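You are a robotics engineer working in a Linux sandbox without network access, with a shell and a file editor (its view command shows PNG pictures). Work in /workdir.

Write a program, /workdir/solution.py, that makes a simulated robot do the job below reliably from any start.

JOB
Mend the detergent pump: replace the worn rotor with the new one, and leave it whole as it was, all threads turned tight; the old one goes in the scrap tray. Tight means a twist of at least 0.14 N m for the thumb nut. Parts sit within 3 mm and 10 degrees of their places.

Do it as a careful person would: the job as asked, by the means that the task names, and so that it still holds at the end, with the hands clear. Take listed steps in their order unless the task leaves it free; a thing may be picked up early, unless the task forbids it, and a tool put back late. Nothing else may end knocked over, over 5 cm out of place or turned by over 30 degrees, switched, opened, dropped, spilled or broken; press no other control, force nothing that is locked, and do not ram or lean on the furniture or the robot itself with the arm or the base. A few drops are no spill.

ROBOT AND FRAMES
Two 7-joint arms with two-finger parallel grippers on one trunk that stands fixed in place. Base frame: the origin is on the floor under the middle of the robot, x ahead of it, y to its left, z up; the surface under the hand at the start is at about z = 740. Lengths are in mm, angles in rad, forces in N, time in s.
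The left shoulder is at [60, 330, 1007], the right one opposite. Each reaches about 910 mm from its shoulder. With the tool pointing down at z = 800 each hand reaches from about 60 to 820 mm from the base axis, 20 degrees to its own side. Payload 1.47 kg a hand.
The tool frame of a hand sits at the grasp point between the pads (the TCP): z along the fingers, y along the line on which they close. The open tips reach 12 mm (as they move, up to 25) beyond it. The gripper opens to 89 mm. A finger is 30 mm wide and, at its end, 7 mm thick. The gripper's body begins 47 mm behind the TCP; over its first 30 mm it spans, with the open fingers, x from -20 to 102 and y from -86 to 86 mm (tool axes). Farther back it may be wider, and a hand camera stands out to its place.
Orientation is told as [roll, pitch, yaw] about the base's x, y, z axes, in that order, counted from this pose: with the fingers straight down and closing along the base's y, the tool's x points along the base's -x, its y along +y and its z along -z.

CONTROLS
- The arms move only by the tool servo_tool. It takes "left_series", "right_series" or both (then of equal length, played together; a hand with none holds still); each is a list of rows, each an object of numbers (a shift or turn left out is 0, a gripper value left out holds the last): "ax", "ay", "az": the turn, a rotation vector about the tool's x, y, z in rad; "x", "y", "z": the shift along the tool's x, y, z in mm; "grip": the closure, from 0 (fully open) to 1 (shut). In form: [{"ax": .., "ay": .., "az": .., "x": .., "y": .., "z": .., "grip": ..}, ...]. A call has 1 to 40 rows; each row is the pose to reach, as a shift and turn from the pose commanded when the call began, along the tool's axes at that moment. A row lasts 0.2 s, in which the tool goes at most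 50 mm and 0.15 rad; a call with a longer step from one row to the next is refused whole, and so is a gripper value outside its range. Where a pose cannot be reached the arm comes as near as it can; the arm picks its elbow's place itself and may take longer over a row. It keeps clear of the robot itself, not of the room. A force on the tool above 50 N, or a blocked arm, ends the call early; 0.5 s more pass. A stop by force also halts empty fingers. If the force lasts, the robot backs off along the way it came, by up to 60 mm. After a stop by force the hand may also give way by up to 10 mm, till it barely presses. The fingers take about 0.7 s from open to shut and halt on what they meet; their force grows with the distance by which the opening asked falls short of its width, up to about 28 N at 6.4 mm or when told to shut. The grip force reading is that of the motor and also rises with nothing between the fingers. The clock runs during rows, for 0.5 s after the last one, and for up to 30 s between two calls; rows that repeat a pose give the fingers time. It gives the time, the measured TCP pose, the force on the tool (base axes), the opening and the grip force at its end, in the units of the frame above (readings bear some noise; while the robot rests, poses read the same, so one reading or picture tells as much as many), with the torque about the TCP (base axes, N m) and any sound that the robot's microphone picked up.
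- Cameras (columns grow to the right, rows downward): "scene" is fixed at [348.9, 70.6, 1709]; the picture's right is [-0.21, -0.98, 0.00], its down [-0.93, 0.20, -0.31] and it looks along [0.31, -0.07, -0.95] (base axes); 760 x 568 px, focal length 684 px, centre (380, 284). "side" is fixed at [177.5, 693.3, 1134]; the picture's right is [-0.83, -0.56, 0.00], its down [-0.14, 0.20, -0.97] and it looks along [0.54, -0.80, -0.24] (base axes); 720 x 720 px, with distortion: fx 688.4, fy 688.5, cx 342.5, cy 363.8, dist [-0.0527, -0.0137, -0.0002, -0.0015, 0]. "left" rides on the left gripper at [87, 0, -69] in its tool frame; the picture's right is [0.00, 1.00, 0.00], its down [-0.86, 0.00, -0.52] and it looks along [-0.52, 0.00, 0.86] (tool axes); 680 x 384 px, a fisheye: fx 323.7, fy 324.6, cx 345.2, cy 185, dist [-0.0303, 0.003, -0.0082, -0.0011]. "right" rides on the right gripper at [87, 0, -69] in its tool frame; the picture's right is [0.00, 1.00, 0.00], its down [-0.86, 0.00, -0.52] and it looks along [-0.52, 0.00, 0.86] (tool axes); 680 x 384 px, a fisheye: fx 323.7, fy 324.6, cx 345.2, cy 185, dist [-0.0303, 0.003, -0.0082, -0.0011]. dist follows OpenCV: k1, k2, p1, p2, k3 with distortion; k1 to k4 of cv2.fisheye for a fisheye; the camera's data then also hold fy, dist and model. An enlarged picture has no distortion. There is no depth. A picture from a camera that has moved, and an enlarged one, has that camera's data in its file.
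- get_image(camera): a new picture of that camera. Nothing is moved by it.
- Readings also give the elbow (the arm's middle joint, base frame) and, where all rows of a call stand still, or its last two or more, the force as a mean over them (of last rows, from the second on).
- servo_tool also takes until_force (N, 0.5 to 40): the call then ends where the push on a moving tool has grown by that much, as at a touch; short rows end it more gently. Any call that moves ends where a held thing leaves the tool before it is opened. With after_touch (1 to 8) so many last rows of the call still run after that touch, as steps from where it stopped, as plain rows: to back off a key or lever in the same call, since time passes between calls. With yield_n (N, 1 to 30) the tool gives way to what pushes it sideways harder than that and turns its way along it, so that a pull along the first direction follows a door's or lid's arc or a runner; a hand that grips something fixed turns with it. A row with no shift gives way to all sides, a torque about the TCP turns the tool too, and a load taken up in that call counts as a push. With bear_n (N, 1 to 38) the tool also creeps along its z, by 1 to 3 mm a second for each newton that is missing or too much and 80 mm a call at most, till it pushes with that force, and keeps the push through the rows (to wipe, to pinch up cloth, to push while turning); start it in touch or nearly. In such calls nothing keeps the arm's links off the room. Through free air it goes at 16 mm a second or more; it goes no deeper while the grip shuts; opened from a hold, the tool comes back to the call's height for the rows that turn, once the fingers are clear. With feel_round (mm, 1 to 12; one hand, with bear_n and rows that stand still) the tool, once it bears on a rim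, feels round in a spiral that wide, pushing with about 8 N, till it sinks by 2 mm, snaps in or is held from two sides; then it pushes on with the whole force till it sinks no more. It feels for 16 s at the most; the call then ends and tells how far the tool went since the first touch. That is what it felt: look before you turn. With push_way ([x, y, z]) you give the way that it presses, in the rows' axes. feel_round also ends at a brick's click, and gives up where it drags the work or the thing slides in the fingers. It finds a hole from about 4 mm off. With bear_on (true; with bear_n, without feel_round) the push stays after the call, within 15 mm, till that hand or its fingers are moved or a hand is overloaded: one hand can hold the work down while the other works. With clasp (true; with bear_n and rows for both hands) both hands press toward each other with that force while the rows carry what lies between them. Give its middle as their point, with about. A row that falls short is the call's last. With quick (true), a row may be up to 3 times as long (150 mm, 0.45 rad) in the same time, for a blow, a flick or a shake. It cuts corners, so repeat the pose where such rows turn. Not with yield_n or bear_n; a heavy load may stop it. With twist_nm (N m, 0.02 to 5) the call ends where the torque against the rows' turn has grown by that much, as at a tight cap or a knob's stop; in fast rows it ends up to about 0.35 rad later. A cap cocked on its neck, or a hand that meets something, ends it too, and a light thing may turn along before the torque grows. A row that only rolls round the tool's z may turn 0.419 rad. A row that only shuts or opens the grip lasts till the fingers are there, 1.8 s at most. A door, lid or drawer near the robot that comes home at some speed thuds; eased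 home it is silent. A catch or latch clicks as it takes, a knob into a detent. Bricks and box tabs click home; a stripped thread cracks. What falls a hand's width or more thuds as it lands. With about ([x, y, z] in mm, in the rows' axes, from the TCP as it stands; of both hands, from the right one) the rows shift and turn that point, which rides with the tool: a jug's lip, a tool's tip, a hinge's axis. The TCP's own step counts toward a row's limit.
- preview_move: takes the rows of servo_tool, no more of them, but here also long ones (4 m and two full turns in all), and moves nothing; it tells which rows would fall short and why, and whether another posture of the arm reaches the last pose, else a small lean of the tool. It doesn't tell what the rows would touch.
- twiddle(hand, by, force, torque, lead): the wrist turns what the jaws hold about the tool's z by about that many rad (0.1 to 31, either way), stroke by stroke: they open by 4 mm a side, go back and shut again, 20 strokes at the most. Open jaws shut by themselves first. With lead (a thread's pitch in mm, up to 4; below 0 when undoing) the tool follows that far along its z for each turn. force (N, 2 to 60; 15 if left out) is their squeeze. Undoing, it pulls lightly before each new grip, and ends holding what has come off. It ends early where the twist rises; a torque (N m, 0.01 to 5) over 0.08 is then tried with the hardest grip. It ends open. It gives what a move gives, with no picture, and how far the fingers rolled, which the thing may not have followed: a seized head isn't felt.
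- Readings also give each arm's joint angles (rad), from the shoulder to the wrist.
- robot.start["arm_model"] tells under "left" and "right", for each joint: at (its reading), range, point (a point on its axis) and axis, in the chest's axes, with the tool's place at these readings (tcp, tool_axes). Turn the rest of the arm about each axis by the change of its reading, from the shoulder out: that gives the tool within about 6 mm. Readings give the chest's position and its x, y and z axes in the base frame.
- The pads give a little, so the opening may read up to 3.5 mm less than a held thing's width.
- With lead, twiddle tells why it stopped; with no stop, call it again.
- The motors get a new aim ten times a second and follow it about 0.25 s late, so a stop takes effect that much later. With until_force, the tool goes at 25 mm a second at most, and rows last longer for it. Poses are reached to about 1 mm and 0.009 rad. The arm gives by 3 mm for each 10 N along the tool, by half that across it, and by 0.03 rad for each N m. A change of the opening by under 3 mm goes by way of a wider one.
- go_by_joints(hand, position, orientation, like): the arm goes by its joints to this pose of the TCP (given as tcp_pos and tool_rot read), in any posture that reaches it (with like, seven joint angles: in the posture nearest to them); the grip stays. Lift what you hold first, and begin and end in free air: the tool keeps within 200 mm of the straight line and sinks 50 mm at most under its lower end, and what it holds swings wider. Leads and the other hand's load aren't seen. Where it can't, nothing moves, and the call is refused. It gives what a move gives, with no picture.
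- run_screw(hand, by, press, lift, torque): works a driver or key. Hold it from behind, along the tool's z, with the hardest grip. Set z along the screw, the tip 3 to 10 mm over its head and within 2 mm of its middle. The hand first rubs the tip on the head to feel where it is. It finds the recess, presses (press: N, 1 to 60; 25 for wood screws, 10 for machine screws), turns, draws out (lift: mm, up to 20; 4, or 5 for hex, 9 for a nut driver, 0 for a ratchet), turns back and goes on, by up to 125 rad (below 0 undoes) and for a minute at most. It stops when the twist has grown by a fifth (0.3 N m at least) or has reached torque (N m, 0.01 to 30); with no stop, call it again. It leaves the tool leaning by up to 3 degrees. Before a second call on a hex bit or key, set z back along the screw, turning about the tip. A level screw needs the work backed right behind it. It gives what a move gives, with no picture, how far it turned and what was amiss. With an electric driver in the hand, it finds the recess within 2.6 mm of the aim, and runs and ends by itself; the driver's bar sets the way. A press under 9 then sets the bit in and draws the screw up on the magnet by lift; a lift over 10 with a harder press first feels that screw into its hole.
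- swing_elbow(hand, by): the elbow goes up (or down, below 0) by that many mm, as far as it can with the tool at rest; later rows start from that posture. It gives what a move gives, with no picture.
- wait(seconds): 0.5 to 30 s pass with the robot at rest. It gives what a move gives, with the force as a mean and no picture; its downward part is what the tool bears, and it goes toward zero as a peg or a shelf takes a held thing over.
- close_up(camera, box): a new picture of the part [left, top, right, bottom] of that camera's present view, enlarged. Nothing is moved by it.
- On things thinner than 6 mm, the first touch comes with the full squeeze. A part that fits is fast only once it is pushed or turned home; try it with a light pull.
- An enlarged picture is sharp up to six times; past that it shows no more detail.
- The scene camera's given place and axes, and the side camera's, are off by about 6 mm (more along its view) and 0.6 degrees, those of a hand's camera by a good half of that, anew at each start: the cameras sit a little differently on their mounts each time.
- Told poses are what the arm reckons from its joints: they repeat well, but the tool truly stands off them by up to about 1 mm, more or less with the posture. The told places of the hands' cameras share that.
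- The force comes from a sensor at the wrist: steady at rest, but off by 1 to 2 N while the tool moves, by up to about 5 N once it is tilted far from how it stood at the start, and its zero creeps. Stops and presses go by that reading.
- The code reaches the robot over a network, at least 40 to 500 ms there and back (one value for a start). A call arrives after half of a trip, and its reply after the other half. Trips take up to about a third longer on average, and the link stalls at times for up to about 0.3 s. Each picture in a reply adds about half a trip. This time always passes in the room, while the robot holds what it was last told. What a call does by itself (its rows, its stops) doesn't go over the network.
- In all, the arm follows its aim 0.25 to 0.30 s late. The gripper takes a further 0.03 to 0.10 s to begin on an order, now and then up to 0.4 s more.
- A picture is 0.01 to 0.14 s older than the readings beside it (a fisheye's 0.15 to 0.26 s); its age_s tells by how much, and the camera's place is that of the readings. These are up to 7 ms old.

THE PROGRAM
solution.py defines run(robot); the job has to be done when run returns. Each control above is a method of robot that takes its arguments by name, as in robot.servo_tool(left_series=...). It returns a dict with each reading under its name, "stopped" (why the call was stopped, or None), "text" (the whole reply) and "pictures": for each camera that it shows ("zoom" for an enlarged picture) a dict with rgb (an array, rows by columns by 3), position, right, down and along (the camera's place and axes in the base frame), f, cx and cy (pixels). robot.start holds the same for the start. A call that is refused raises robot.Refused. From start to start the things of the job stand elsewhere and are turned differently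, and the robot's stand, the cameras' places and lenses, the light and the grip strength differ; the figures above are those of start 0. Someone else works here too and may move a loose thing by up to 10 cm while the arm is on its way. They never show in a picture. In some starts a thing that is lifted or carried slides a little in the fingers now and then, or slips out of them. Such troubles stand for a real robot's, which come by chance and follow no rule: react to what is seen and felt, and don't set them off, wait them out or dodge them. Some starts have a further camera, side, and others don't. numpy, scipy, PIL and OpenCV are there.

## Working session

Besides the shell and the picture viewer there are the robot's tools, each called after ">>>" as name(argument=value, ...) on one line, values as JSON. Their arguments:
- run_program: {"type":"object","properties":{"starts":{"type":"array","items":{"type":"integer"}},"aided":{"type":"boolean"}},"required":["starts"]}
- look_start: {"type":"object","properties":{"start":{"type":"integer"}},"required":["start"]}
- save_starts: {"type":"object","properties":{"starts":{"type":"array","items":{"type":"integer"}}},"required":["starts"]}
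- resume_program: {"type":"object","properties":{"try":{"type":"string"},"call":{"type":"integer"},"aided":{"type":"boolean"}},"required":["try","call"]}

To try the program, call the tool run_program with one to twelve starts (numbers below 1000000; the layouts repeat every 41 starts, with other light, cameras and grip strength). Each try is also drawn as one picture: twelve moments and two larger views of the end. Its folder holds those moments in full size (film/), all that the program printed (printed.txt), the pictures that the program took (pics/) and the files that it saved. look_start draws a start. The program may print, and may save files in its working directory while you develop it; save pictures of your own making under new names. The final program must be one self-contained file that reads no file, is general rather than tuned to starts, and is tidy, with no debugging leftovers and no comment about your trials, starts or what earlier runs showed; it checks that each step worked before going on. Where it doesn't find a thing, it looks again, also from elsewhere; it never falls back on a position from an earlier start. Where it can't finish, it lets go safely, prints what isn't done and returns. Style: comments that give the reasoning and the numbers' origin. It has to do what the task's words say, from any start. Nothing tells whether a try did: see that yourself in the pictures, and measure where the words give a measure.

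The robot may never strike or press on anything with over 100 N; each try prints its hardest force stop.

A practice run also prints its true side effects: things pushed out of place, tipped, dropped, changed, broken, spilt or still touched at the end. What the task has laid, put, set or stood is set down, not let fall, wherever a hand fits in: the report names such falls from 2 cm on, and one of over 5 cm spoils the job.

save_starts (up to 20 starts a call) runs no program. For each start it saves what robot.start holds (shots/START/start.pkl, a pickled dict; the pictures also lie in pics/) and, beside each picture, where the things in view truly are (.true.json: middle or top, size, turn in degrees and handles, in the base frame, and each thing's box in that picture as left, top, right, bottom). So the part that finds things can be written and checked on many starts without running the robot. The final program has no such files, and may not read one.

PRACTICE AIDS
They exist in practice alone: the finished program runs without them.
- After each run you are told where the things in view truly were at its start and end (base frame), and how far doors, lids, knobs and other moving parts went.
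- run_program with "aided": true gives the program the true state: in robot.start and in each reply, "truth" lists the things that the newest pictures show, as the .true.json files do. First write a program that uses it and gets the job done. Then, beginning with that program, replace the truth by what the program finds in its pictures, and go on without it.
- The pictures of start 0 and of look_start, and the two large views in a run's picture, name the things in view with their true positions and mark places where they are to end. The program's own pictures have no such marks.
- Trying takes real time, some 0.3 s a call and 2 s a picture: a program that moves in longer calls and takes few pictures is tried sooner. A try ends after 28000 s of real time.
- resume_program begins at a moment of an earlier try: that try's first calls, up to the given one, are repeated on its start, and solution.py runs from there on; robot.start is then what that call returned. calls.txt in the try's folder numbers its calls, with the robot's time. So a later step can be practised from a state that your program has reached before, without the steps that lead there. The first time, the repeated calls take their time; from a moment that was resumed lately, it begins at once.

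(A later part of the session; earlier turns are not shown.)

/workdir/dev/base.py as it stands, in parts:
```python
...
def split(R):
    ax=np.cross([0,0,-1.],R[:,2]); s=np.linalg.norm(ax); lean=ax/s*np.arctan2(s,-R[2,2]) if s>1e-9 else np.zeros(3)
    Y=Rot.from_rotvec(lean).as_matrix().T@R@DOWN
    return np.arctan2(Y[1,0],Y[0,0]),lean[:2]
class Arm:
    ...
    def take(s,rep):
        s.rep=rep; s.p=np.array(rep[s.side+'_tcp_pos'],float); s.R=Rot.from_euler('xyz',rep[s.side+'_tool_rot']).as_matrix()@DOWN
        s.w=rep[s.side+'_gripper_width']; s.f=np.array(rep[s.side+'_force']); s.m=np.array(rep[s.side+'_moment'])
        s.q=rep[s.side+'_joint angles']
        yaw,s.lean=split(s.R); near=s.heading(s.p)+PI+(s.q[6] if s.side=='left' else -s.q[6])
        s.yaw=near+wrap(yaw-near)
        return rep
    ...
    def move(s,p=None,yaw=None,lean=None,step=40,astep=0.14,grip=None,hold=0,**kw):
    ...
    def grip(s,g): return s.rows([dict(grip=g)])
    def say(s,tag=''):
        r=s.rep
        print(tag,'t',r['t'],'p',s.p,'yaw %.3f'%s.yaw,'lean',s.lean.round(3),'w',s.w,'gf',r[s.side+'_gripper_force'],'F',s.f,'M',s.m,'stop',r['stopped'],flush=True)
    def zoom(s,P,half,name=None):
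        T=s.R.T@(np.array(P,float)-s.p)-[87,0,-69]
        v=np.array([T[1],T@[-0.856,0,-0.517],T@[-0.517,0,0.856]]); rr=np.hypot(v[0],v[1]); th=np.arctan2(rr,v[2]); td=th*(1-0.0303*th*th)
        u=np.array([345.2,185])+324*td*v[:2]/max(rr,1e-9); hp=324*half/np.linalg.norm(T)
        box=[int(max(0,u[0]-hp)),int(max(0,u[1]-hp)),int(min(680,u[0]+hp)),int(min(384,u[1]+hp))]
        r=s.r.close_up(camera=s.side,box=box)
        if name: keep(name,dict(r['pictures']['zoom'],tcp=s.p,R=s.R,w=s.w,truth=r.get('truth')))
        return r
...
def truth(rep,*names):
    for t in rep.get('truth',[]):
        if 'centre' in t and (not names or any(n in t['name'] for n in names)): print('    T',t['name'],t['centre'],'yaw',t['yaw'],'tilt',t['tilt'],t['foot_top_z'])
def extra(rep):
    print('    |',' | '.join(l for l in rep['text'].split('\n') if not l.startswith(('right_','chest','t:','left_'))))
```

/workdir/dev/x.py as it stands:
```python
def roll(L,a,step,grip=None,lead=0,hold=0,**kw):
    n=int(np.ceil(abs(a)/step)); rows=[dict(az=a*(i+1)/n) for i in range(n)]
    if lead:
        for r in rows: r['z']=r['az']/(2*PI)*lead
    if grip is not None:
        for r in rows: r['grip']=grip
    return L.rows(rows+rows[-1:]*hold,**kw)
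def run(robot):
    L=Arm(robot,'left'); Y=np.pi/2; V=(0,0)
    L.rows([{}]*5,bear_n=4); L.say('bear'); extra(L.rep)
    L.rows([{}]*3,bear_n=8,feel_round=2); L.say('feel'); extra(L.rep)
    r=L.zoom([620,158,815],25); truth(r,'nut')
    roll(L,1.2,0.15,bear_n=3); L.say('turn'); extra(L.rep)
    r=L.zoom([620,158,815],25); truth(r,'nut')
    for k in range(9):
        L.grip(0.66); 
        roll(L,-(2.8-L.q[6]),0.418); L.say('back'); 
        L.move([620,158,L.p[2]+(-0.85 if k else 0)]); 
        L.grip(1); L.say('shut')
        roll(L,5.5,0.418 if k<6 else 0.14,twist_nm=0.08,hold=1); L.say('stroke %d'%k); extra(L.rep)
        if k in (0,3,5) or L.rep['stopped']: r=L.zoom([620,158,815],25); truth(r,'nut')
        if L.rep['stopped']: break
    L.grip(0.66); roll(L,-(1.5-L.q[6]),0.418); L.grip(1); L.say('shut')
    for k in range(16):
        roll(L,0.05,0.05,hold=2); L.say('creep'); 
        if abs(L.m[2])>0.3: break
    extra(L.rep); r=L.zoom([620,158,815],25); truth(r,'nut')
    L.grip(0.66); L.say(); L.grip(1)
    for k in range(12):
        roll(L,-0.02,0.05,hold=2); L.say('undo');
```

>>> resume_program(try="runs/007_start0", call=210, aided=true)

```text
start 0: the program crashed; ended at 704 s after 43 calls; force stops 0; side effects: dp nut0 is still touched; picture: runs/008_start0/film.png
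truly, at the start (base frame, mm): new rotor middle [572.0, -35.0, 753.0], turned -40.0 degrees; pump cover middle [620.0, 110.0, 809.0], turned -90.0 degrees; thumb nut middle [620.0, 158.0, 810.0], turned -90.0 degrees; thumb nut middle [620.0, 62.0, 810.0], turned -90.0 degrees; worn rotor middle [620.0, 110.0, 799.0], turned -90.0 degrees; scrap tray top [655.0, -158.0, 744.0], turned 175.0 degrees; scrap tray middle [655.0, -158.0, 754.0], turned 175.0 degrees
truly, at the end (base frame, mm): new rotor middle [620.0, 110.0, 799.0], turned -90.0 degrees; pump cover middle [620.0, 109.0, 809.0], turned -90.0 degrees; thumb nut middle [620.0, 158.0, 811.0], turned 14.0 degrees; thumb nut middle [520.0, 62.0, 748.0], turned 90.0 degrees; worn rotor middle [469.0, 1.0, 753.0], turned -90.0 degrees; scrap tray top [655.0, -158.0, 744.0], turned 175.0 degrees; scrap tray middle [655.0, -158.0, 754.0], turned 175.0 degrees; leaflet middle [984.0, 96.0, 873.0], turned -87.0 degrees
5.0 tilt 0 [804.0, 820.0]
    T thumb nut [520.0, 62.0, 748.0] yaw 90.0 tilt 0 [740.0, 756.0]
back t 677.9 p [620.1 157.6 830.7] yaw 5.348 lean [-0.009 -0.003] w 30.4 gf 0.0 F [0.  0.6 0.1] M [-0.08  0.    0.  ] stop None
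shut t 680.0 p [620.2 158.1 830. ] yaw 5.344 lean [-0.009 -0.001] w 20.4 gf 27.7 F [0.1 1.  0.6] M [-0.08 -0.02  0.01] stop None
stroke 4 t 685.6 p [620.6 158.3 828.9] yaw -0.155 lean [-0.002  0.   ] w 20.4 gf 28.2 F [ 0.6 -0.3 -1.7] M [-0.07 -0.05 -0.02] stop None
    | left joints allow a turn about the tool's z of: [0.524, -6.283]
back t 691.2 p [620.3 158.8 830.7] yaw 5.350 lean [-0.008 -0.004] w 30.4 gf 0.1 F [-0.1  0.2  0.3] M [-0.03 -0.02  0.  ] stop None
shut t 693.0 p [620.4 157.8 829.2] yaw 5.348 lean [-0.008 -0.003] w 20.4 gf 28.0 F [1.5 1.1 0.4] M [-0.06 -0.06 -0.01] stop None
stroke 5 t 697.9 p [620.8 158.1 828.2] yaw -0.151 lean [-0.002 -0.003] w 20.4 gf 28.0 F [0.8 2.6 0.4] M [ 0.15 -0.1  -0.02] stop None
    | left joints allow a turn about the tool's z of: [0.524, -6.283]
    T thumb nut [620.0, 158.0, 811.0] yaw 14.0 tilt 0 [803.0, 819.0]
    T thumb nut [520.0, 62.0, 748.0] yaw 90.0 tilt 0 [740.0, 756.0]
back t 702.5 p [620.1 157.5 828.4] yaw 5.353 lean [-0.008 -0.004] w 30.4 gf 0.0 F [-0.1  0.6  0.5] M [-0.09 -0.03  0.01] stop None
shut t 704.3 p [619.7 158.7 827.8] yaw 5.348 lean [-0.007 -0.005] w 20.4 gf 27.5 F [-1.3  2.7  0.5] M [-0.07 -0.08  0.02] stop None
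Traceback (most recent call last):
  File "solution.py", line 87, in run
    roll(L,5.5,0.418 if k<6 else 0.14,twist_nm=0.08,hold=1); L.say('stroke %d'%k); extra(L.rep)
    ~~~~^^^^^^^^^^^^^^^^^^^^^^^^^^^^^^^^^^^^^^^^^^^^^^^^^^^
  File "solution.py", line 74, in roll
    return L.rows(rows+rows[-1:]*hold,**kw)
           ~~~~~~^^^^^^^^^^^^^^^^^^^^^^^^^^
  File "solution.py", line 23, in rows
    return s.take(s.r.servo_tool(**{s.side+'_series':[{k:float(v) for k,v in r.items()} for r in rows]},**kw))
                  ~~~~~~~~~~~~~~^^^^^^^^^^^^^^^^^^^^^^^^^^^^^^^^^^^^^^^^^^^^^^^^^^^^^^^^^^^^^^^^^^^^^^^^^^^^^
Refused: the rows must be a list of 1 to 40 entries
```

```bash
cd /workdir; cut -c1-200 runs/008_start0/printed.txt | grep -v "520.0, 62\|joints allow.\{45\}$"
```

```text
bear t 609.5 p [620.2 157.3 835.8] yaw 1.566 lean [0.    0.002] w 21.6 gf 28.1 F [ 0.3 -1.5 -0.1] M [-0.1   0.03 -0.02] stop None
    | left joints allow a turn about the tool's z of: [2.269, -4.887]
feel t 626.7 p [620.1 157.7 834.8] yaw 1.595 lean [-0.007 -0.002] w 21.6 gf 28.2 F [-5.6 -0.2  8.7] M [-0.02  0.01  0.01] stop None
    | left joints allow a turn about the tool's z of: [2.269, -4.887] | the left tool went since the first touch: [0.0, 0.4, -0.9]
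    T thumb nut [620.0, 158.0, 816.0] yaw 171.0 tilt 0 [808.0, 824.0]
turn t 629.1 p [619.7 158.2 834.7] yaw 0.381 lean [-0.006  0.001] w 21.6 gf 27.8 F [-1.5 -1.9  1.8] M [-0.05 -0.01  0.02] stop None
    | left joints allow a turn about the tool's z of: [1.047, -6.109]
    T thumb nut [620.0, 158.0, 816.0] yaw 101.0 tilt 0 [808.0, 824.0]
back t 633.5 p [619.9 158.3 833.7] yaw 5.403 lean [-0.009 -0.005] w 30.4 gf 0.1 F [-0.4  0.4  0.3] M [-0.05 -0.06  0.  ] stop None
shut t 635.4 p [620.2 158.2 833.8] yaw 5.402 lean [-0.01  -0.004] w 20.8 gf 27.3 F [-0.3  0.3  0.5] M [-0.06 -0.01  0.  ] stop None
stroke 0 t 640.2 p [620.4 158.4 832.8] yaw -0.101 lean [0. 0.] w 20.4 gf 27.6 F [ 0.9 -0.3 -0.6] M [ 0.08  0.03 -0.02] stop None
    | left joints allow a turn about the tool's z of: [0.698, -6.283]
    T thumb nut [620.0, 158.0, 815.0] yaw 149.0 tilt 0 [807.0, 823.0]
back t 645.6 p [619.5 158.9 834. ] yaw 5.367 lean [-0.009 -0.005] w 30.4 gf 0.0 F [0.3 0.5 0. ] M [-0.06  0.04  0.  ] stop None
shut t 647.4 p [620.4 157.7 832.4] yaw 5.363 lean [-0.009 -0.007] w 20.4 gf 27.7 F [1.1 1.  0.3] M [-0.05 -0.05  0.02] stop None
stroke 1 t 651.5 p [620.7 158.1 831.8] yaw -0.138 lean [-0.    -0.002] w 20.4 gf 27.7 F [0.4 3.1 0.4] M [-0.06 -0.03 -0.01] stop None
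    | left joints allow a turn about the tool's z of: [0.524, -6.283]
back t 655.9 p [620.2 158.  832.4] yaw 5.367 lean [-0.008 -0.004] w 30.4 gf 0.0 F [0.1 0.8 0.1] M [-0.1   0.    0.01] stop None
shut t 658.0 p [620.5 157.9 831.5] yaw 5.361 lean [-0.008 -0.004] w 20.4 gf 28.0 F [0.6 1.  0.2] M [-0.08 -0.03  0.01] stop None
stroke 2 t 662.8 p [620.9 158.3 830.4] yaw -0.138 lean [-0.002  0.   ] w 20.0 gf 27.9 F [0.3 3.2 0.3] M [ 0.09 -0.06  0.03] stop None
    | left joints allow a turn about the tool's z of: [0.524, -6.283]
back t 667.2 p [619.9 157.7 831.4] yaw 5.362 lean [-0.009 -0.003] w 30.4 gf 0.0 F [0.3 0.6 0.1] M [-0.09  0.04 -0.01] stop None
shut t 669.3 p [620.2 158.1 831.4] yaw 5.355 lean [-0.009 -0.003] w 20.4 gf 28.1 F [-0.4  0.5  0.5] M [-0.07 -0.03 -0.01] stop None
stroke 3 t 673.3 p [620.3 158.3 830.4] yaw -0.140 lean [0. 0.] w 20.4 gf 28.0 F [1.  2.9 0.4] M [-0.02 -0.02 -0.01] stop None
    | left joints allow a turn about the tool's z of: [0.524, -6.283]
    T thumb nut [620.0, 158.0, 812.0] yaw -75.0 tilt 0 [804.0, 820.0]
back t 677.9 p [620.1 157.6 830.7] yaw 5.348 lean [-0.009 -0.003] w 30.4 gf 0.0 F [0.  0.6 0.1] M [-0.08  0.    0.  ] stop None
shut t 680.0 p [620.2 158.1 830. ] yaw 5.344 lean [-0.009 -0.001] w 20.4 gf 27.7 F [0.1 1.  0.6] M [-0.08 -0.02  0.01] stop None
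stroke 4 t 685.6 p [620.6 158.3 828.9] yaw -0.155 lean [-0.002  0.   ] w 20.4 gf 28.2 F [ 0.6 -0.3 -1.7] M [-0.07 -0.05 -0.02] stop None
    | left joints allow a turn about the tool's z of: [0.524, -6.283]
back t 691.2 p [620.3 158.8 830.7] yaw 5.350 lean [-0.008 -0.004] w 30.4 gf 0.1 F [-0.1  0.2  0.3] M [-0.03 -0.02  0.  ] stop None
shut t 693.0 p [620.4 157.8 829.2] yaw 5.348 lean [-0.008 -0.003] w 20.4 gf 28.0 F [1.5 1.1 0.4] M [-0.06 -0.06 -0.01] stop None
stroke 5 t 697.9 p [620.8 158.1 828.2] yaw -0.151 lean [-0.002 -0.003] w 20.4 gf 28.0 F [0.8 2.6 0.4] M [ 0.15 -0.1  -0.02] stop None
    | left joints allow a turn about the tool's z of: [0.524, -6.283]
    T thumb nut [620.0, 158.0, 811.0] yaw 14.0 tilt 0 [803.0, 819.0]
back t 702.5 p [620.1 157.5 828.4] yaw 5.353 lean [-0.008 -0.004] w 30.4 gf 0.0 F [-0.1  0.6  0.5] M [-0.09 -0.03  0.01] stop None
shut t 704.3 p [619.7 158.7 827.8] yaw 5.348 lean [-0.007 -0.005] w 20.4 gf 27.5 F [-1.3  2.7  0.5] M [-0.07 -0.08  0.02] stop None
Traceback (most recent call last):
  File "solution.py", line 87, in run
    roll(L,5.5,0.418 if k<6 else 0.14,twist_nm=0.08,hold=1); L.say('stroke %d'%k); extra(L.rep)
    ~~~~^^^^^^^^^^^^^^^^^^^^^^^^^^^^^^^^^^^^^^^^^^^^^^^^^^^
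  File "solution.py", line 74, in roll
    return L.rows(rows+rows[-1:]*hold,**kw)
           ~~~~~~^^^^^^^^^^^^^^^^^^^^^^^^^^
  File "solution.py", line 23, in rows
    return s.take(s.r.servo_tool(**{s.side+'_series':[{k:float(v) for k,v in r.items()} for r in rows]},**kw))
                  ~~~~~~~~~~~~~~^^^^^^^^^^^^^^^^^^^^^^^^^^^^^^^^^^^^^^^^^^^^^^^^^^^^^^^^^^^^^^^^^^^^^^^^^^^^^
Refused: the rows must be a list of 1 to 40 entries
```

```bash
cd /workdir; tail -1 runs/008_start0/calls.txt; python3 - <<'E'
s=open('/workdir/dev/x.py').read()
s=s[:s.index('def run')]+'''
def run(robot):
    L=Arm(robot,'left'); Y=np.pi/2; V=(0,0)
    def regrip(j=1.0):
        L.grip(0.66); roll(L,-(j-L.q[6]),0.418); L.move([620,158,827.5]); L.grip(1); L.say('shut')
    roll(L,5.4,0.14,twist_nm=0.08); L.say('stroke'); extra(L.rep)
    r=L.zoom([620,158,815],25); truth(r,'nut')
    regrip()
    for k in range(16):
        roll(L,0.05,0.05,hold=2); L.say('creep'); 
        if abs(L.m[2])>0.3: break
    extra(L.rep); r=L.zoom([620,158,815],25); truth(r,'nut')
    L.grip(0.66); L.say(); L.grip(1)
    for k in range(10):
        roll(L,-0.03,0.05,hold=2); L.say('undo')
    roll(L,-1.5,0.418); L.say('undone'); r=L.zoom([620,158,815],25); truth(r,'nut')
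    roll(L,3.0,0.418,twist_nm=0.08); L.say('fast'); extra(L.rep); r=L.zoom([620,158,815],25); truth(r,'nut')
    for k in range(12):
        roll(L,0.1,0.1,hold=2); L.say('more'); extra(L.rep)
    r=L.zoom([620,158,815],25); truth(r,'nut')
    L.grip(0.6); L.move([620,158,880],Y,V); L.move([620,62,880]); L.move([620,110,900]); L.zoom([620,110,805],75,'after')
'''
open('/workdir/dev/x.py','w').write(s)
E
cat dev/base.py dev/x.py > solution.py
```

```text
252 704.3 s servo_tool
```

>>> resume_program(try="runs/008_start0", call=252, aided=true)

```text
start 0: the program ran to its end; ended at 769 s after 57 calls; force stops 0; side effects: none; picture: runs/009_start0/film.png
truly, at the start (base frame, mm): new rotor middle [572.0, -35.0, 753.0], turned -40.0 degrees; pump cover middle [620.0, 110.0, 809.0], turned -90.0 degrees; thumb nut middle [620.0, 158.0, 810.0], turned -90.0 degrees; thumb nut middle [620.0, 62.0, 810.0], turned -90.0 degrees; worn rotor middle [620.0, 110.0, 799.0], turned -90.0 degrees; scrap tray top [655.0, -158.0, 744.0], turned 175.0 degrees; scrap tray middle [655.0, -158.0, 754.0], turned 175.0 degrees
truly, at the end (base frame, mm): new rotor middle [620.0, 110.0, 799.0], turned -90.0 degrees; pump cover middle [620.0, 111.0, 809.0], turned -91.0 degrees; thumb nut middle [620.0, 158.0, 810.0], turned 176.0 degrees; thumb nut middle [520.0, 62.0, 748.0], turned 90.0 degrees; worn rotor middle [469.0, 1.0, 753.0], turned -90.0 degrees; scrap tray top [655.0, -158.0, 744.0], turned 175.0 degrees; scrap tray middle [655.0, -158.0, 754.0], turned 175.0 degrees; leaflet middle [984.0, 96.0, 873.0], turned -87.0 degrees
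158.4 827.7] yaw 1.876 lean [-0.005 -0.002] w 22.0 gf 27.6 F [1.2 3.  0.4] M [-0.07 -0.04  0.05] stop None
    | left joints allow a turn about the tool's z of: [2.618, -4.538]
more t 751.5 p [620.2 158.3 827.7] yaw 1.777 lean [-0.002 -0.   ] w 22.0 gf 28.1 F [1.8 3.9 0.4] M [-0.1   0.05  0.03] stop None
    | left joints allow a turn about the tool's z of: [2.443, -4.712]
more t 752.7 p [620.2 158.4 827.7] yaw 1.675 lean [-0.004 -0.   ] w 22.0 gf 28.0 F [0.5 3.2 0.4] M [ 0.09 -0.11  0.06] stop None
    | left joints allow a turn about the tool's z of: [2.443, -4.712]
more t 753.9 p [620.2 158.3 827.7] yaw 1.578 lean [-0.002 -0.002] w 22.0 gf 28.2 F [0.2 4.5 0.5] M [-0.11 -0.13  0.03] stop None
    | left joints allow a turn about the tool's z of: [2.269, -4.887]
more t 755.1 p [620.2 158.3 827.7] yaw 1.483 lean [-0.002  0.   ] w 22.0 gf 28.4 F [0.3 3.7 0.5] M [-0.07  0.05  0.02] stop None
    | left joints allow a turn about the tool's z of: [2.269, -4.887]
more t 756.4 p [620.2 158.3 827.7] yaw 1.379 lean [-0.004 -0.001] w 22.0 gf 28.3 F [0.4 4.1 0.3] M [-0.01 -0.03  0.02] stop None
    | left joints allow a turn about the tool's z of: [2.094, -5.061]
more t 757.6 p [620.1 158.3 827.7] yaw 1.278 lean [-0.002 -0.001] w 22.0 gf 27.9 F [0.3 3.8 0.5] M [-0.03  0.02  0.03] stop None
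    | left joints allow a turn about the tool's z of: [2.094, -5.236]
more t 758.8 p [620.1 158.3 827.7] yaw 1.176 lean [-0.002 -0.004] w 22.0 gf 28.0 F [0.  4.1 0.3] M [-0.08 -0.04  0.04] stop None
    | left joints allow a turn about the tool's z of: [1.92, -5.236]
more t 760.1 p [620.1 158.3 827.7] yaw 1.080 lean [-0.003 -0.001] w 22.0 gf 27.9 F [0.4 4.  0.4] M [-0.04  0.    0.02] stop None
    | left joints allow a turn about the tool's z of: [1.745, -5.411]
more t 761.3 p [620.1 158.3 827.7] yaw 0.974 lean [-0.001 -0.002] w 22.0 gf 28.5 F [0.  4.2 0.4] M [-0.12 -0.02  0.02] stop None
    | left joints allow a turn about the tool's z of: [1.745, -5.411]
more t 762.5 p [620.  158.3 827.7] yaw 0.881 lean [-0.002 -0.002] w 22.0 gf 27.6 F [1.  3.6 0.4] M [0.08 0.16 0.03] stop None
    | left joints allow a turn about the tool's z of: [1.571, -5.585]
more t 763.7 p [620.1 158.3 827.7] yaw 0.782 lean [-0.001 -0.001] w 22.0 gf 27.9 F [0.7 3.9 0.4] M [-0.08  0.01  0.  ] stop None
    | left joints allow a turn about the tool's z of: [1.571, -5.585]
    T thumb nut [620.0, 158.0, 810.0] yaw 176.0 tilt 0 [802.0, 818.0]
    T thumb nut [520.0, 62.0, 748.0] yaw 90.0 tilt 0 [740.0, 756.0]
```

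```bash
cd /workdir; cut -c1-260 runs/009_start0/printed.txt | grep -v "520.0, 62\|joints allow.\{45\}$"
```

```text
stroke t 705.5 p [619.8 158.7 827.6] yaw 5.102 lean [-0.006 -0.003] w 20.4 gf 27.7 F [-0.2  2.7  0.3] M [-0.04  0.05 -0.03] stop stopped in row 4 (left hand): the torque grew by the amount asked; the commanded pose is now the measured one
    | left joints allow a turn about the tool's z of: [5.934, -1.396] | stopped in row 4 (left hand): the torque grew by the amount asked; the commanded pose is now the measured one
    T thumb nut [620.0, 158.0, 810.0] yaw 0.0 tilt 0 [802.0, 818.0]
shut t 709.8 p [619.6 157.8 827.8] yaw 3.983 lean [-0.005 -0.002] w 22.0 gf 27.6 F [-0.4  1.   1. ] M [-0.09 -0.03 -0.01] stop None
creep t 711.0 p [619.6 157.8 827.8] yaw 3.930 lean [-0.005 -0.002] w 22.0 gf 28.1 F [-0.2  0.7  0.6] M [-0.1  -0.03  0.02] stop None
creep t 712.3 p [619.6 157.8 827.8] yaw 3.883 lean [-0.005 -0.002] w 22.0 gf 27.7 F [0.  1.2 0.5] M [-0.12  0.01  0.01] stop None
creep t 713.5 p [619.6 157.9 827.8] yaw 3.827 lean [-0.006 -0.002] w 22.0 gf 27.6 F [0.  0.8 0.3] M [-0.08 -0.01  0.02] stop None
creep t 714.7 p [619.6 157.9 827.8] yaw 3.778 lean [-0.005 -0.001] w 22.0 gf 27.8 F [-2.8  1.2  1.5] M [-0.11 -0.04  0.03] stop None
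creep t 715.9 p [619.6 157.9 827.8] yaw 3.731 lean [-0.006  0.001] w 22.0 gf 27.7 F [-3.2  1.1  1.3] M [-0.11 -0.07  0.03] stop None
creep t 717.2 p [619.6 158.  827.8] yaw 3.684 lean [-0.006 -0.   ] w 22.0 gf 28.1 F [-2.7  2.6  1.3] M [-0.12 -0.02  0.03] stop None
creep t 718.4 p [619.5 158.  827.7] yaw 3.630 lean [-0.005  0.001] w 22.0 gf 27.7 F [-3.1  2.7  1.5] M [-0.1  -0.04  0.04] stop None
creep t 719.6 p [619.5 158.  827.7] yaw 3.582 lean [-0.003 -0.001] w 22.0 gf 27.7 F [-2.5  2.1  1.3] M [0.02 0.14 0.03] stop None
creep t 720.9 p [619.5 158.  827.7] yaw 3.529 lean [-0.004 -0.001] w 22.0 gf 28.1 F [-3.2  2.5  1.6] M [-0.11 -0.03  0.03] stop None
creep t 722.1 p [619.5 158.1 827.7] yaw 3.482 lean [-0.004  0.001] w 22.0 gf 27.8 F [-3.4  3.1  1.6] M [-0.18 -0.07  0.04] stop None
creep t 723.3 p [619.5 158.1 827.7] yaw 3.431 lean [-0.002  0.001] w 22.0 gf 28.2 F [-2.9  2.8  1.6] M [-0.13  0.    0.03] stop None
creep t 724.5 p [619.5 158.1 827.7] yaw 3.380 lean [-0.002  0.001] w 22.0 gf 28.0 F [-3.2  2.6  1.4] M [-0.07 -0.05  0.01] stop None
creep t 725.8 p [619.5 158.2 827.7] yaw 3.330 lean [-0.002  0.002] w 22.0 gf 27.6 F [-3.2  2.8  1.5] M [-0.09 -0.04  0.02] stop None
creep t 727.0 p [619.4 158.2 827.7] yaw 3.284 lean [-0.003 -0.002] w 22.0 gf 27.8 F [-2.9  2.7  1.6] M [-0.03  0.11  0.05] stop None
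creep t 728.2 p [619.6 158.1 827.8] yaw 3.229 lean [-0.003  0.002] w 22.0 gf 27.9 F [-3.   2.8  1.3] M [-0.14 -0.01  0.  ] stop None
creep t 729.4 p [619.6 158.1 827.8] yaw 3.185 lean [-0.003  0.002] w 22.0 gf 28.5 F [-3.1  2.8  1.2] M [-0.1  -0.05 -0.02] stop None
    T thumb nut [620.0, 158.0, 810.0] yaw -45.0 tilt 0 [802.0, 818.0]
 t 730.6 p [620.2 157.7 827.7] yaw 3.180 lean [-0.005 -0.003] w 30.4 gf 0.1 F [-0.1  0.4  0.3] M [-0.06 -0.03  0.01] stop None
undo t 732.9 p [620.2 158.4 827.9] yaw 3.211 lean [-0.004 -0.004] w 22.0 gf 28.3 F [0.2 3.1 0.6] M [-0.1  -0.03 -0.02] stop None
undo t 734.1 p [620.2 158.4 827.9] yaw 3.237 lean [-0.004 -0.003] w 22.0 gf 28.1 F [0.3 3.  0.4] M [-0.08 -0.03 -0.02] stop None
undo t 735.3 p [620.2 158.4 827.9] yaw 3.267 lean [-0.002 -0.004] w 22.0 gf 28.3 F [0.4 3.1 0.5] M [-0.08 -0.02 -0.02] stop None
undo t 736.5 p [620.2 158.4 827.9] yaw 3.299 lean [-0.003 -0.005] w 22.0 gf 27.8 F [0.3 3.2 0.4] M [-0.08 -0.03 -0.02] stop None
undo t 737.8 p [620.2 158.4 827.9] yaw 3.328 lean [-0.003 -0.004] w 22.0 gf 28.0 F [0.5 2.9 0.4] M [ 0.19 -0.06  0.01] stop None
undo t 739.0 p [620.3 158.4 827.9] yaw 3.359 lean [-0.003 -0.003] w 22.0 gf 28.0 F [0.6 2.9 0.4] M [ 0.16 -0.06  0.  ] stop None
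undo t 740.2 p [620.3 158.4 827.9] yaw 3.388 lean [-0.002 -0.003] w 22.0 gf 28.2 F [0.2 3.3 0.4] M [-0.08 -0.05 -0.02] stop None
undo t 741.4 p [620.2 158.4 827.9] yaw 3.422 lean [-0.002 -0.003] w 22.0 gf 28.2 F [0.4 3.4 0.4] M [-0.09 -0.03 -0.02] stop None
undo t 742.7 p [620.2 158.4 827.9] yaw 3.449 lean [-0.002 -0.003] w 22.0 gf 28.0 F [0.5 3.6 0.6] M [-0.1  -0.02 -0.01] stop None
undo t 743.9 p [620.2 158.4 827.9] yaw 3.478 lean [-0.002 -0.003] w 22.0 gf 28.0 F [0.6 3.4 0.5] M [-0.07 -0.01 -0.01] stop None
undone t 745.3 p [620.  158.4 828.2] yaw 4.977 lean [-0.004 -0.006] w 22.0 gf 27.6 F [0.3 3.3 0.3] M [-0.06 -0.07 -0.03] stop None
    T thumb nut [620.0, 158.0, 811.0] yaw 57.0 tilt 0 [803.0, 819.0]
fast t 748.9 p [620.2 158.3 827.7] yaw 1.974 lean [-0.002 -0.001] w 22.0 gf 27.8 F [0.8 3.8 0.4] M [-0.09 -0.01  0.02] stop None
    | left joints allow a turn about the tool's z of: [2.793, -4.538]
    T thumb nut [620.0, 158.0, 810.0] yaw -115.0 tilt 0 [802.0, 818.0]
more t 750.2 p [620.2 158.4 827.7] yaw 1.876 lean [-0.005 -0.002] w 22.0 gf 27.6 F [1.2 3.  0.4] M [-0.07 -0.04  0.05] stop None
    | left joints allow a turn about the tool's z of: [2.618, -4.538]
more t 751.5 p [620.2 158.3 827.7] yaw 1.777 lean [-0.002 -0.   ] w 22.0 gf 28.1 F [1.8 3.9 0.4] M [-0.1   0.05  0.03] stop None
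    | left joints allow a turn about the tool's z of: [2.443, -4.712]
more t 752.7 p [620.2 158.4 827.7] yaw 1.675 lean [-0.004 -0.   ] w 22.0 gf 28.0 F [0.5 3.2 0.4] M [ 0.09 -0.11  0.06] stop None
    | left joints allow a turn about the tool's z of: [2.443, -4.712]
more t 753.9 p [620.2 158.3 827.7] yaw 1.578 lean [-0.002 -0.002] w 22.0 gf 28.2 F [0.2 4.5 0.5] M [-0.11 -0.13  0.03] stop None
    | left joints allow a turn about the tool's z of: [2.269, -4.887]
more t 755.1 p [620.2 158.3 827.7] yaw 1.483 lean [-0.002  0.   ] w 22.0 gf 28.4 F [0.3 3.7 0.5] M [-0.07  0.05  0.02] stop None
    | left joints allow a turn about the tool's z of: [2.269, -4.887]
more t 756.4 p [620.2 158.3 827.7] yaw 1.379 lean [-0.004 -0.001] w 22.0 gf 28.3 F [0.4 4.1 0.3] M [-0.01 -0.03  0.02] stop None
    | left joints allow a turn about the tool's z of: [2.094, -5.061]
more t 757.6 p [620.1 158.3 827.7] yaw 1.278 lean [-0.002 -0.001] w 22.0 gf 27.9 F [0.3 3.8 0.5] M [-0.03  0.02  0.03] stop None
    | left joints allow a turn about the tool's z of: [2.094, -5.236]
more t 758.8 p [620.1 158.3 827.7] yaw 1.176 lean [-0.002 -0.004] w 22.0 gf 28.0 F [0.  4.1 0.3] M [-0.08 -0.04  0.04] stop None
more t 760.1 p [620.1 158.3 827.7] yaw 1.080 lean [-0.003 -0.001] w 22.0 gf 27.9 F [0.4 4.  0.4] M [-0.04  0.    0.02] stop None
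    | left joints allow a turn about the tool's z of: [1.745, -5.411]
more t 761.3 p [620.1 158.3 827.7] yaw 0.974 lean [-0.001 -0.002] w 22.0 gf 28.5 F [0.  4.2 0.4] M [-0.12 -0.02  0.02] stop None
    | left joints allow a turn about the tool's z of: [1.745, -5.411]
more t 762.5 p [620.  158.3 827.7] yaw 0.881 lean [-0.002 -0.002] w 22.0 gf 27.6 F [1.  3.6 0.4] M [0.08 0.16 0.03] stop None
    | left joints allow a turn about the tool's z of: [1.571, -5.585]
more t 763.7 p [620.1 158.3 827.7] yaw 0.782 lean [-0.001 -0.001] w 22.0 gf 27.9 F [0.7 3.9 0.4] M [-0.08  0.01  0.  ] stop None
    | left joints allow a turn about the tool's z of: [1.571, -5.585]
    T thumb nut [620.0, 158.0, 810.0] yaw 176.0 tilt 0 [802.0, 818.0]
```

```bash
cd /workdir; python3 - <<'E'
s=open('/workdir/dev/x.py').read()
s=s[:s.index('def run')]+'''
def run(robot):
    L=Arm(robot,'left'); Y=np.pi/2; V=(0,0)
    def regrip(j=1.0):
        L.grip(0.66); roll(L,-(j-L.q[6]),0.418); L.move([620,158,827.5]); L.grip(1); L.say('shut')
    def snd():
        s=[l for l in L.rep['text'].split('\\n') if not l.startswith(('right_','chest','t:','left_','left joints'))]
        if s: print('   |',s)
    roll(L,3.2,0.418); L.say('stroke'); snd()
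    regrip(2.0)
    for k in range(25):
        roll(L,0.1,0.1,hold=1); L.say('creep'); snd()
        if abs(L.m[2])>0.25: break
    print(L.rep['text']); r=L.zoom([620,158,815],25); truth(r,'nut')
    for k in range(3): L.take(robot.wait(seconds=0.5)); L.say('wait')
    L.grip(0.66); L.say(); L.grip(1)
    for k in range(8):
        roll(L,-0.02,0.05,hold=1); L.say('undo')
    roll(L,-1.5,0.418); L.say('undone'); r=L.zoom([620,158,815],25); truth(r,'nut')
    r=L.take(robot.twiddle(hand='left',by=4,lead=1.0,force=30,torque=0.22)); extra(r); L.say('twiddle'); r=L.zoom([620,158,815],25); truth(r,'nut')
    regrip(1.0)
    for k in range(8):
        roll(L,-0.02,0.05,hold=1); L.say('undo')
    roll(L,-1.5,0.418); L.say('undone')
    roll(L,3.0,0.418,twist_nm=0.12); L.say('fast'); snd(); r=L.zoom([620,158,815],25); truth(r,'nut')
    for k in range(10):
        roll(L,0.1,0.1,hold=1); L.say('more'); snd()
    r=L.zoom([620,158,815],25); truth(r,'nut')
    L.grip(0.6); L.move([620,158,880],Y,V)
'''
open('/workdir/dev/x.py','w').write(s)
E
cat dev/base.py dev/x.py > solution.py
```

```text
(no output)
```

>>> resume_program(try="runs/008_start0", call=252, aided=true)

```text
start 0: the program ran to its end; ended at 781 s after 61 calls; force stops 0; side effects: none; picture: runs/010_start0/film.png
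truly, at the start (base frame, mm): new rotor middle [572.0, -35.0, 753.0], turned -40.0 degrees; pump cover middle [620.0, 110.0, 809.0], turned -90.0 degrees; thumb nut middle [620.0, 158.0, 810.0], turned -90.0 degrees; thumb nut middle [620.0, 62.0, 810.0], turned -90.0 degrees; worn rotor middle [620.0, 110.0, 799.0], turned -90.0 degrees; scrap tray top [655.0, -158.0, 744.0], turned 175.0 degrees; scrap tray middle [655.0, -158.0, 754.0], turned 175.0 degrees
truly, at the end (base frame, mm): new rotor middle [620.0, 110.0, 799.0], turned -90.0 degrees; pump cover middle [620.0, 111.0, 809.0], turned -91.0 degrees; thumb nut middle [620.0, 158.0, 810.0], turned 128.0 degrees; thumb nut middle [520.0, 62.0, 748.0], turned 90.0 degrees; worn rotor middle [469.0, 1.0, 753.0], turned -90.0 degrees; scrap tray top [655.0, -158.0, 744.0], turned 175.0 degrees; scrap tray middle [655.0, -158.0, 754.0], turned 175.0 degrees; leaflet middle [984.0, 96.0, 873.0], turned -87.0 degrees
-0.8  0.9  3.8] M [-0.06 -0.07 -0.09] stop None
undo t 761.5 p [620.4 158.4 827.9] yaw 3.998 lean [-0.002 -0.002] w 20.4 gf 27.9 F [1.5 0.6 2.1] M [-0.08  0.01 -0.09] stop None
undo t 762.5 p [620.4 158.4 827.9] yaw 4.014 lean [-0.003 -0.003] w 20.4 gf 27.9 F [-1.4  1.1  4.1] M [-0.02 -0.05 -0.08] stop None
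undo t 763.5 p [620.4 158.4 827.9] yaw 4.035 lean [-0.003 -0.003] w 20.4 gf 28.0 F [1.8 0.3 2. ] M [-0.07  0.05 -0.05] stop None
undone t 764.9 p [620.2 158.3 828.1] yaw 5.538 lean [-0.003 -0.007] w 20.4 gf 28.5 F [0.  0.5 3.4] M [-0.22 -0.02  0.01] stop None
fast t 766.6 p [620.4 158.5 827.8] yaw 4.018 lean [-0.003 -0.004] w 20.4 gf 28.2 F [0.7 1.  1. ] M [-0.11 -0.05 -0.04] stop stopped in row 6 (left hand): the torque grew by the amount asked; the commanded pose is now the measured one
   | ['stopped in row 6 (left hand): the torque grew by the amount asked; the commanded pose is now the measured one']
    T thumb nut [620.0, 158.0, 810.0] yaw 162.0 tilt 0 [802.0, 818.0]
    T thumb nut [520.0, 62.0, 748.0] yaw 90.0 tilt 0 [740.0, 756.0]
more t 767.8 p [620.5 158.5 827.8] yaw 3.918 lean [-0.004 -0.004] w 20.4 gf 27.6 F [-1.4  0.7  2. ] M [-0.19 -0.16  0.12] stop None
more t 768.8 p [620.5 158.5 827.8] yaw 3.818 lean [-0.004 -0.003] w 20.4 gf 28.1 F [0.4 1.  0.8] M [-0.08  0.1   0.2 ] stop None
more t 769.9 p [620.5 158.5 827.8] yaw 3.719 lean [-0.004 -0.003] w 20.0 gf 28.3 F [ 1.4 -0.2  0.4] M [-0.2   0.    0.17] stop None
more t 770.9 p [620.5 158.4 827.8] yaw 3.625 lean [-0.004  0.   ] w 20.4 gf 28.0 F [0.2 0.2 0.4] M [0.03 0.04 0.18] stop None
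more t 771.9 p [620.6 158.4 827.8] yaw 3.524 lean [-0.002 -0.001] w 20.4 gf 28.2 F [0.2 0.7 0.7] M [-0.25 -0.03  0.34] stop None
more t 772.9 p [620.7 158.4 827.8] yaw 3.426 lean [-0.002 -0.001] w 20.4 gf 27.3 F [0.7 0.6 0.1] M [-0.05  0.    0.46] stop None
more t 774.0 p [620.8 158.4 827.8] yaw 3.326 lean [ 0.    -0.002] w 20.8 gf 27.9 F [ 0.2 -0.1  0.5] M [-0.1  -0.02  0.23] stop None
more t 775.0 p [620.8 158.3 827.8] yaw 3.225 lean [ 0.002 -0.002] w 21.6 gf 28.0 F [ 0.5 -0.3  0.6] M [ 0.11 -0.04  0.23] stop None
more t 776.0 p [620.9 158.3 827.7] yaw 3.124 lean [ 0.002 -0.002] w 21.6 gf 28.3 F [0.6 0.2 0.3] M [-0.01 -0.08  0.25] stop None
more t 777.0 p [620.7 158.3 827.7] yaw 3.021 lean [-0.    -0.003] w 22.0 gf 27.3 F [-0.2  0.3  0.7] M [-0.12 -0.02  0.17] stop None
    T thumb nut [620.0, 158.0, 810.0] yaw 128.0 tilt 0 [802.0, 818.0]
    T thumb nut [520.0, 62.0, 748.0] yaw 90.0 tilt 0 [740.0, 756.0]
```

```bash
cd /workdir; cut -c1-260 runs/010_start0/printed.txt | grep -v "520.0, 62\|^right\|^chest" | sed 's/lean \[[^]]*\]//'
```

```text
stroke t 706.5 p [620.4 157.7 827.9] yaw 2.148  w 20.4 gf 27.9 F [0.9 1.9 0.4] M [-0.12 -0.04 -0.02] stop None
shut t 711.5 p [620.1 157.7 828.2] yaw 4.742  w 21.6 gf 28.0 F [0.1 0.6 3.5] M [-0.06  0.02  0.  ] stop None
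creep t 712.6 p [620.  157.7 828.2] yaw 4.642  w 21.6 gf 28.1 F [-0.2  1.   3. ] M [-0.07  0.    0.03] stop None
creep t 713.6 p [620.  157.7 828.1] yaw 4.545  w 21.6 gf 27.9 F [-0.2  0.7  3. ] M [-0.03 -0.02  0.03] stop None
creep t 714.6 p [619.9 157.7 828.1] yaw 4.440  w 21.6 gf 27.9 F [-0.8  1.   3.2] M [-0.11 -0.06  0.03] stop None
creep t 715.6 p [619.9 157.8 828.1] yaw 4.342  w 21.6 gf 27.7 F [-0.5  0.9  3.3] M [-0.09 -0.04  0.04] stop None
creep t 716.7 p [619.8 157.8 828.1] yaw 4.244  w 21.6 gf 27.5 F [-1.4  1.   4.1] M [-0.05  0.05  0.06] stop None
creep t 717.7 p [619.7 157.7 828.1] yaw 4.147  w 21.2 gf 28.5 F [-0.3  0.5  2.9] M [-0.07 -0.15  0.05] stop None
creep t 718.7 p [619.8 157.9 828.1] yaw 4.038  w 20.8 gf 27.6 F [-0.2  1.1  3.7] M [-0.03  0.08  0.  ] stop None
creep t 719.8 p [620.  158.1 828. ] yaw 3.944  w 20.4 gf 28.3 F [0.2 0.1 2.3] M [-0.04 -0.18  0.02] stop None
creep t 720.8 p [620.  158.1 828. ] yaw 3.849  w 20.4 gf 28.0 F [-0.1  1.1  3.7] M [-0.04  0.12  0.19] stop None
creep t 721.8 p [619.9 158.1 828. ] yaw 3.752  w 20.4 gf 27.5 F [-0.3 -0.1  3.5] M [0.14 0.03 0.31] stop None
t: 721.8
left_tcp_pos: [619.9, 158.1, 828.0]
left_tool_rot: [0.002, -0.002, -2.531]
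left_force: [-0.3, -0.1, 3.5]
left_moment: [0.14, 0.03, 0.31]
left_gripper_width: 20.4
left_gripper_force: 27.5
left_joint angles: [0.34, 0.541, -0.051, 1.717, 0.037, 0.885, 0.885]
left_elbow: [245.2, 267.0, 1230.9]
left joints allow a turn about the tool's z of: [4.538, -2.618]
    T thumb nut [620.0, 158.0, 810.0] yaw 149.0 tilt 0 [802.0, 818.0]
wait t 723.1 p [620.  158.1 828. ] yaw 3.747  w 20.4 gf 28.1 F [-0.7  0.7  4.1] M [-0.16  0.1   0.02] stop None
wait t 724.1 p [620.  158.1 828. ] yaw 3.747  w 20.4 gf 27.9 F [0.5 0.3 2.6] M [-0.08 -0.08  0.01] stop None
wait t 725.2 p [620.  158.1 828. ] yaw 3.747  w 20.4 gf 28.1 F [-0.4  0.1  4. ] M [0.16 0.11 0.2 ] stop None
 t 726.3 p [619.9 157.8 827.6] yaw 3.738  w 30.4 gf 0.3 F [-0.3 -0.2  2.6] M [-0.09 -0.03  0.  ] stop None
undo t 728.5 p [619.9 158.  828. ] yaw 3.756  w 20.4 gf 27.6 F [0.3 0.  2.4] M [ 0.05 -0.16 -0.08] stop None
undo t 729.5 p [620.  158.1 828. ] yaw 3.777  w 20.4 gf 27.8 F [0.  1.2 3. ] M [-0.22 -0.04 -0.21] stop None
undo t 730.6 p [620.  158.1 828. ] yaw 3.791  w 20.0 gf 28.2 F [-1.   1.2  3.9] M [-0.13 -0.13 -0.16] stop None
undo t 731.6 p [620.  158.2 828. ] yaw 3.813  w 20.4 gf 28.5 F [-0.3  1.5  4.1] M [ 0.16  0.16 -0.14] stop None
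undo t 732.6 p [620.1 158.2 828. ] yaw 3.834  w 20.4 gf 27.8 F [0.3 1.  2.9] M [-0.21 -0.08 -0.21] stop None
undo t 733.6 p [620.  158.2 828. ] yaw 3.859  w 20.4 gf 27.6 F [-0.5  0.9  3.6] M [ 0.    0.   -0.15] stop None
undo t 734.7 p [620.  158.2 828. ] yaw 3.873  w 20.4 gf 28.0 F [0.2 0.7 3.3] M [-0.09  0.11 -0.22] stop None
undo t 735.7 p [620.  158.2 828. ] yaw 3.895  w 20.4 gf 27.6 F [0.1 0.5 3.4] M [-0.08  0.11 -0.18] stop None
undone t 737.1 p [620.1 158.1 828.2] yaw 5.403  w 20.4 gf 27.6 F [-0.1  0.   3. ] M [-0.04 -0.13 -0.02] stop None
    T thumb nut [620.0, 158.0, 810.0] yaw -119.0 tilt 0 [802.0, 818.0]
    | fingers rolled: 1.1 | strokes: 3 | stopped: the twist at the wrist rose to the torque asked for
twiddle t 751.1 p [619.8 158.1 828.2] yaw 3.855  w 31.2 gf 0.1 F [-0.1  0.6  0.3] M [-0.08 -0.01  0.  ] stop the twist at the wrist rose to the torque asked for
    T thumb nut [620.0, 158.0, 810.0] yaw 152.0 tilt 0 [802.0, 818.0]
shut t 755.3 p [620.4 158.4 828. ] yaw 3.878  w 20.4 gf 27.5 F [1.9 0.3 0.5] M [0.   0.   0.02] stop None
undo t 756.3 p [620.4 158.4 828. ] yaw 3.894  w 20.4 gf 28.4 F [1.3 0.3 1.3] M [ 0.01  0.11 -0.13] stop None
undo t 757.4 p [620.4 158.4 827.9] yaw 3.915  w 20.4 gf 28.0 F [-2.4  1.2  4.3] M [-0.09 -0.16 -0.13] stop None
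undo t 758.4 p [620.4 158.4 827.9] yaw 3.932  w 20.4 gf 28.0 F [0.6 0.5 2.6] M [-0.03  0.17 -0.06] stop None
undo t 759.4 p [620.4 158.4 827.9] yaw 3.953  w 20.4 gf 27.7 F [-0.5  1.   3.3] M [-0.14 -0.03 -0.05] stop None
undo t 760.4 p [620.4 158.4 827.9] yaw 3.972  w 20.4 gf 27.9 F [-0.8  0.9  3.8] M [-0.06 -0.07 -0.09] stop None
undo t 761.5 p [620.4 158.4 827.9] yaw 3.998  w 20.4 gf 27.9 F [1.5 0.6 2.1] M [-0.08  0.01 -0.09] stop None
undo t 762.5 p [620.4 158.4 827.9] yaw 4.014  w 20.4 gf 27.9 F [-1.4  1.1  4.1] M [-0.02 -0.05 -0.08] stop None
undo t 763.5 p [620.4 158.4 827.9] yaw 4.035  w 20.4 gf 28.0 F [1.8 0.3 2. ] M [-0.07  0.05 -0.05] stop None
undone t 764.9 p [620.2 158.3 828.1] yaw 5.538  w 20.4 gf 28.5 F [0.  0.5 3.4] M [-0.22 -0.02  0.01] stop None
fast t 766.6 p [620.4 158.5 827.8] yaw 4.018  w 20.4 gf 28.2 F [0.7 1.  1. ] M [-0.11 -0.05 -0.04] stop stopped in row 6 (left hand): the torque grew by the amount asked; the commanded pose is now the measured one
   | ['stopped in row 6 (left hand): the torque grew by the amount asked; the commanded pose is now the measured one']
    T thumb nut [620.0, 158.0, 810.0] yaw 162.0 tilt 0 [802.0, 818.0]
more t 767.8 p [620.5 158.5 827.8] yaw 3.918  w 20.4 gf 27.6 F [-1.4  0.7  2. ] M [-0.19 -0.16  0.12] stop None
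more t 768.8 p [620.5 158.5 827.8] yaw 3.818  w 20.4 gf 28.1 F [0.4 1.  0.8] M [-0.08  0.1   0.2 ] stop None
more t 769.9 p [620.5 158.5 827.8] yaw 3.719  w 20.0 gf 28.3 F [ 1.4 -0.2  0.4] M [-0.2   0.    0.17] stop None
more t 770.9 p [620.5 158.4 827.8] yaw 3.625  w 20.4 gf 28.0 F [0.2 0.2 0.4] M [0.03 0.04 0.18] stop None
more t 771.9 p [620.6 158.4 827.8] yaw 3.524  w 20.4 gf 28.2 F [0.2 0.7 0.7] M [-0.25 -0.03  0.34] stop None
more t 772.9 p [620.7 158.4 827.8] yaw 3.426  w 20.4 gf 27.3 F [0.7 0.6 0.1] M [-0.05  0.    0.46] stop None
more t 774.0 p [620.8 158.4 827.8] yaw 3.326  w 20.8 gf 27.9 F [ 0.2 -0.1  0.5] M [-0.1  -0.02  0.23] stop None
more t 775.0 p [620.8 158.3 827.8] yaw 3.225  w 21.6 gf 28.0 F [ 0.5 -0.3  0.6] M [ 0.11 -0.04  0.23] stop None
more t 776.0 p [620.9 158.3 827.7] yaw 3.124  w 21.6 gf 28.3 F [0.6 0.2 0.3] M [-0.01 -0.08  0.25] stop None
more t 777.0 p [620.7 158.3 827.7] yaw 3.021  w 22.0 gf 27.3 F [-0.2  0.3  0.7] M [-0.12 -0.02  0.17] stop None
    T thumb nut [620.0, 158.0, 810.0] yaw 128.0 tilt 0 [802.0, 818.0]
```

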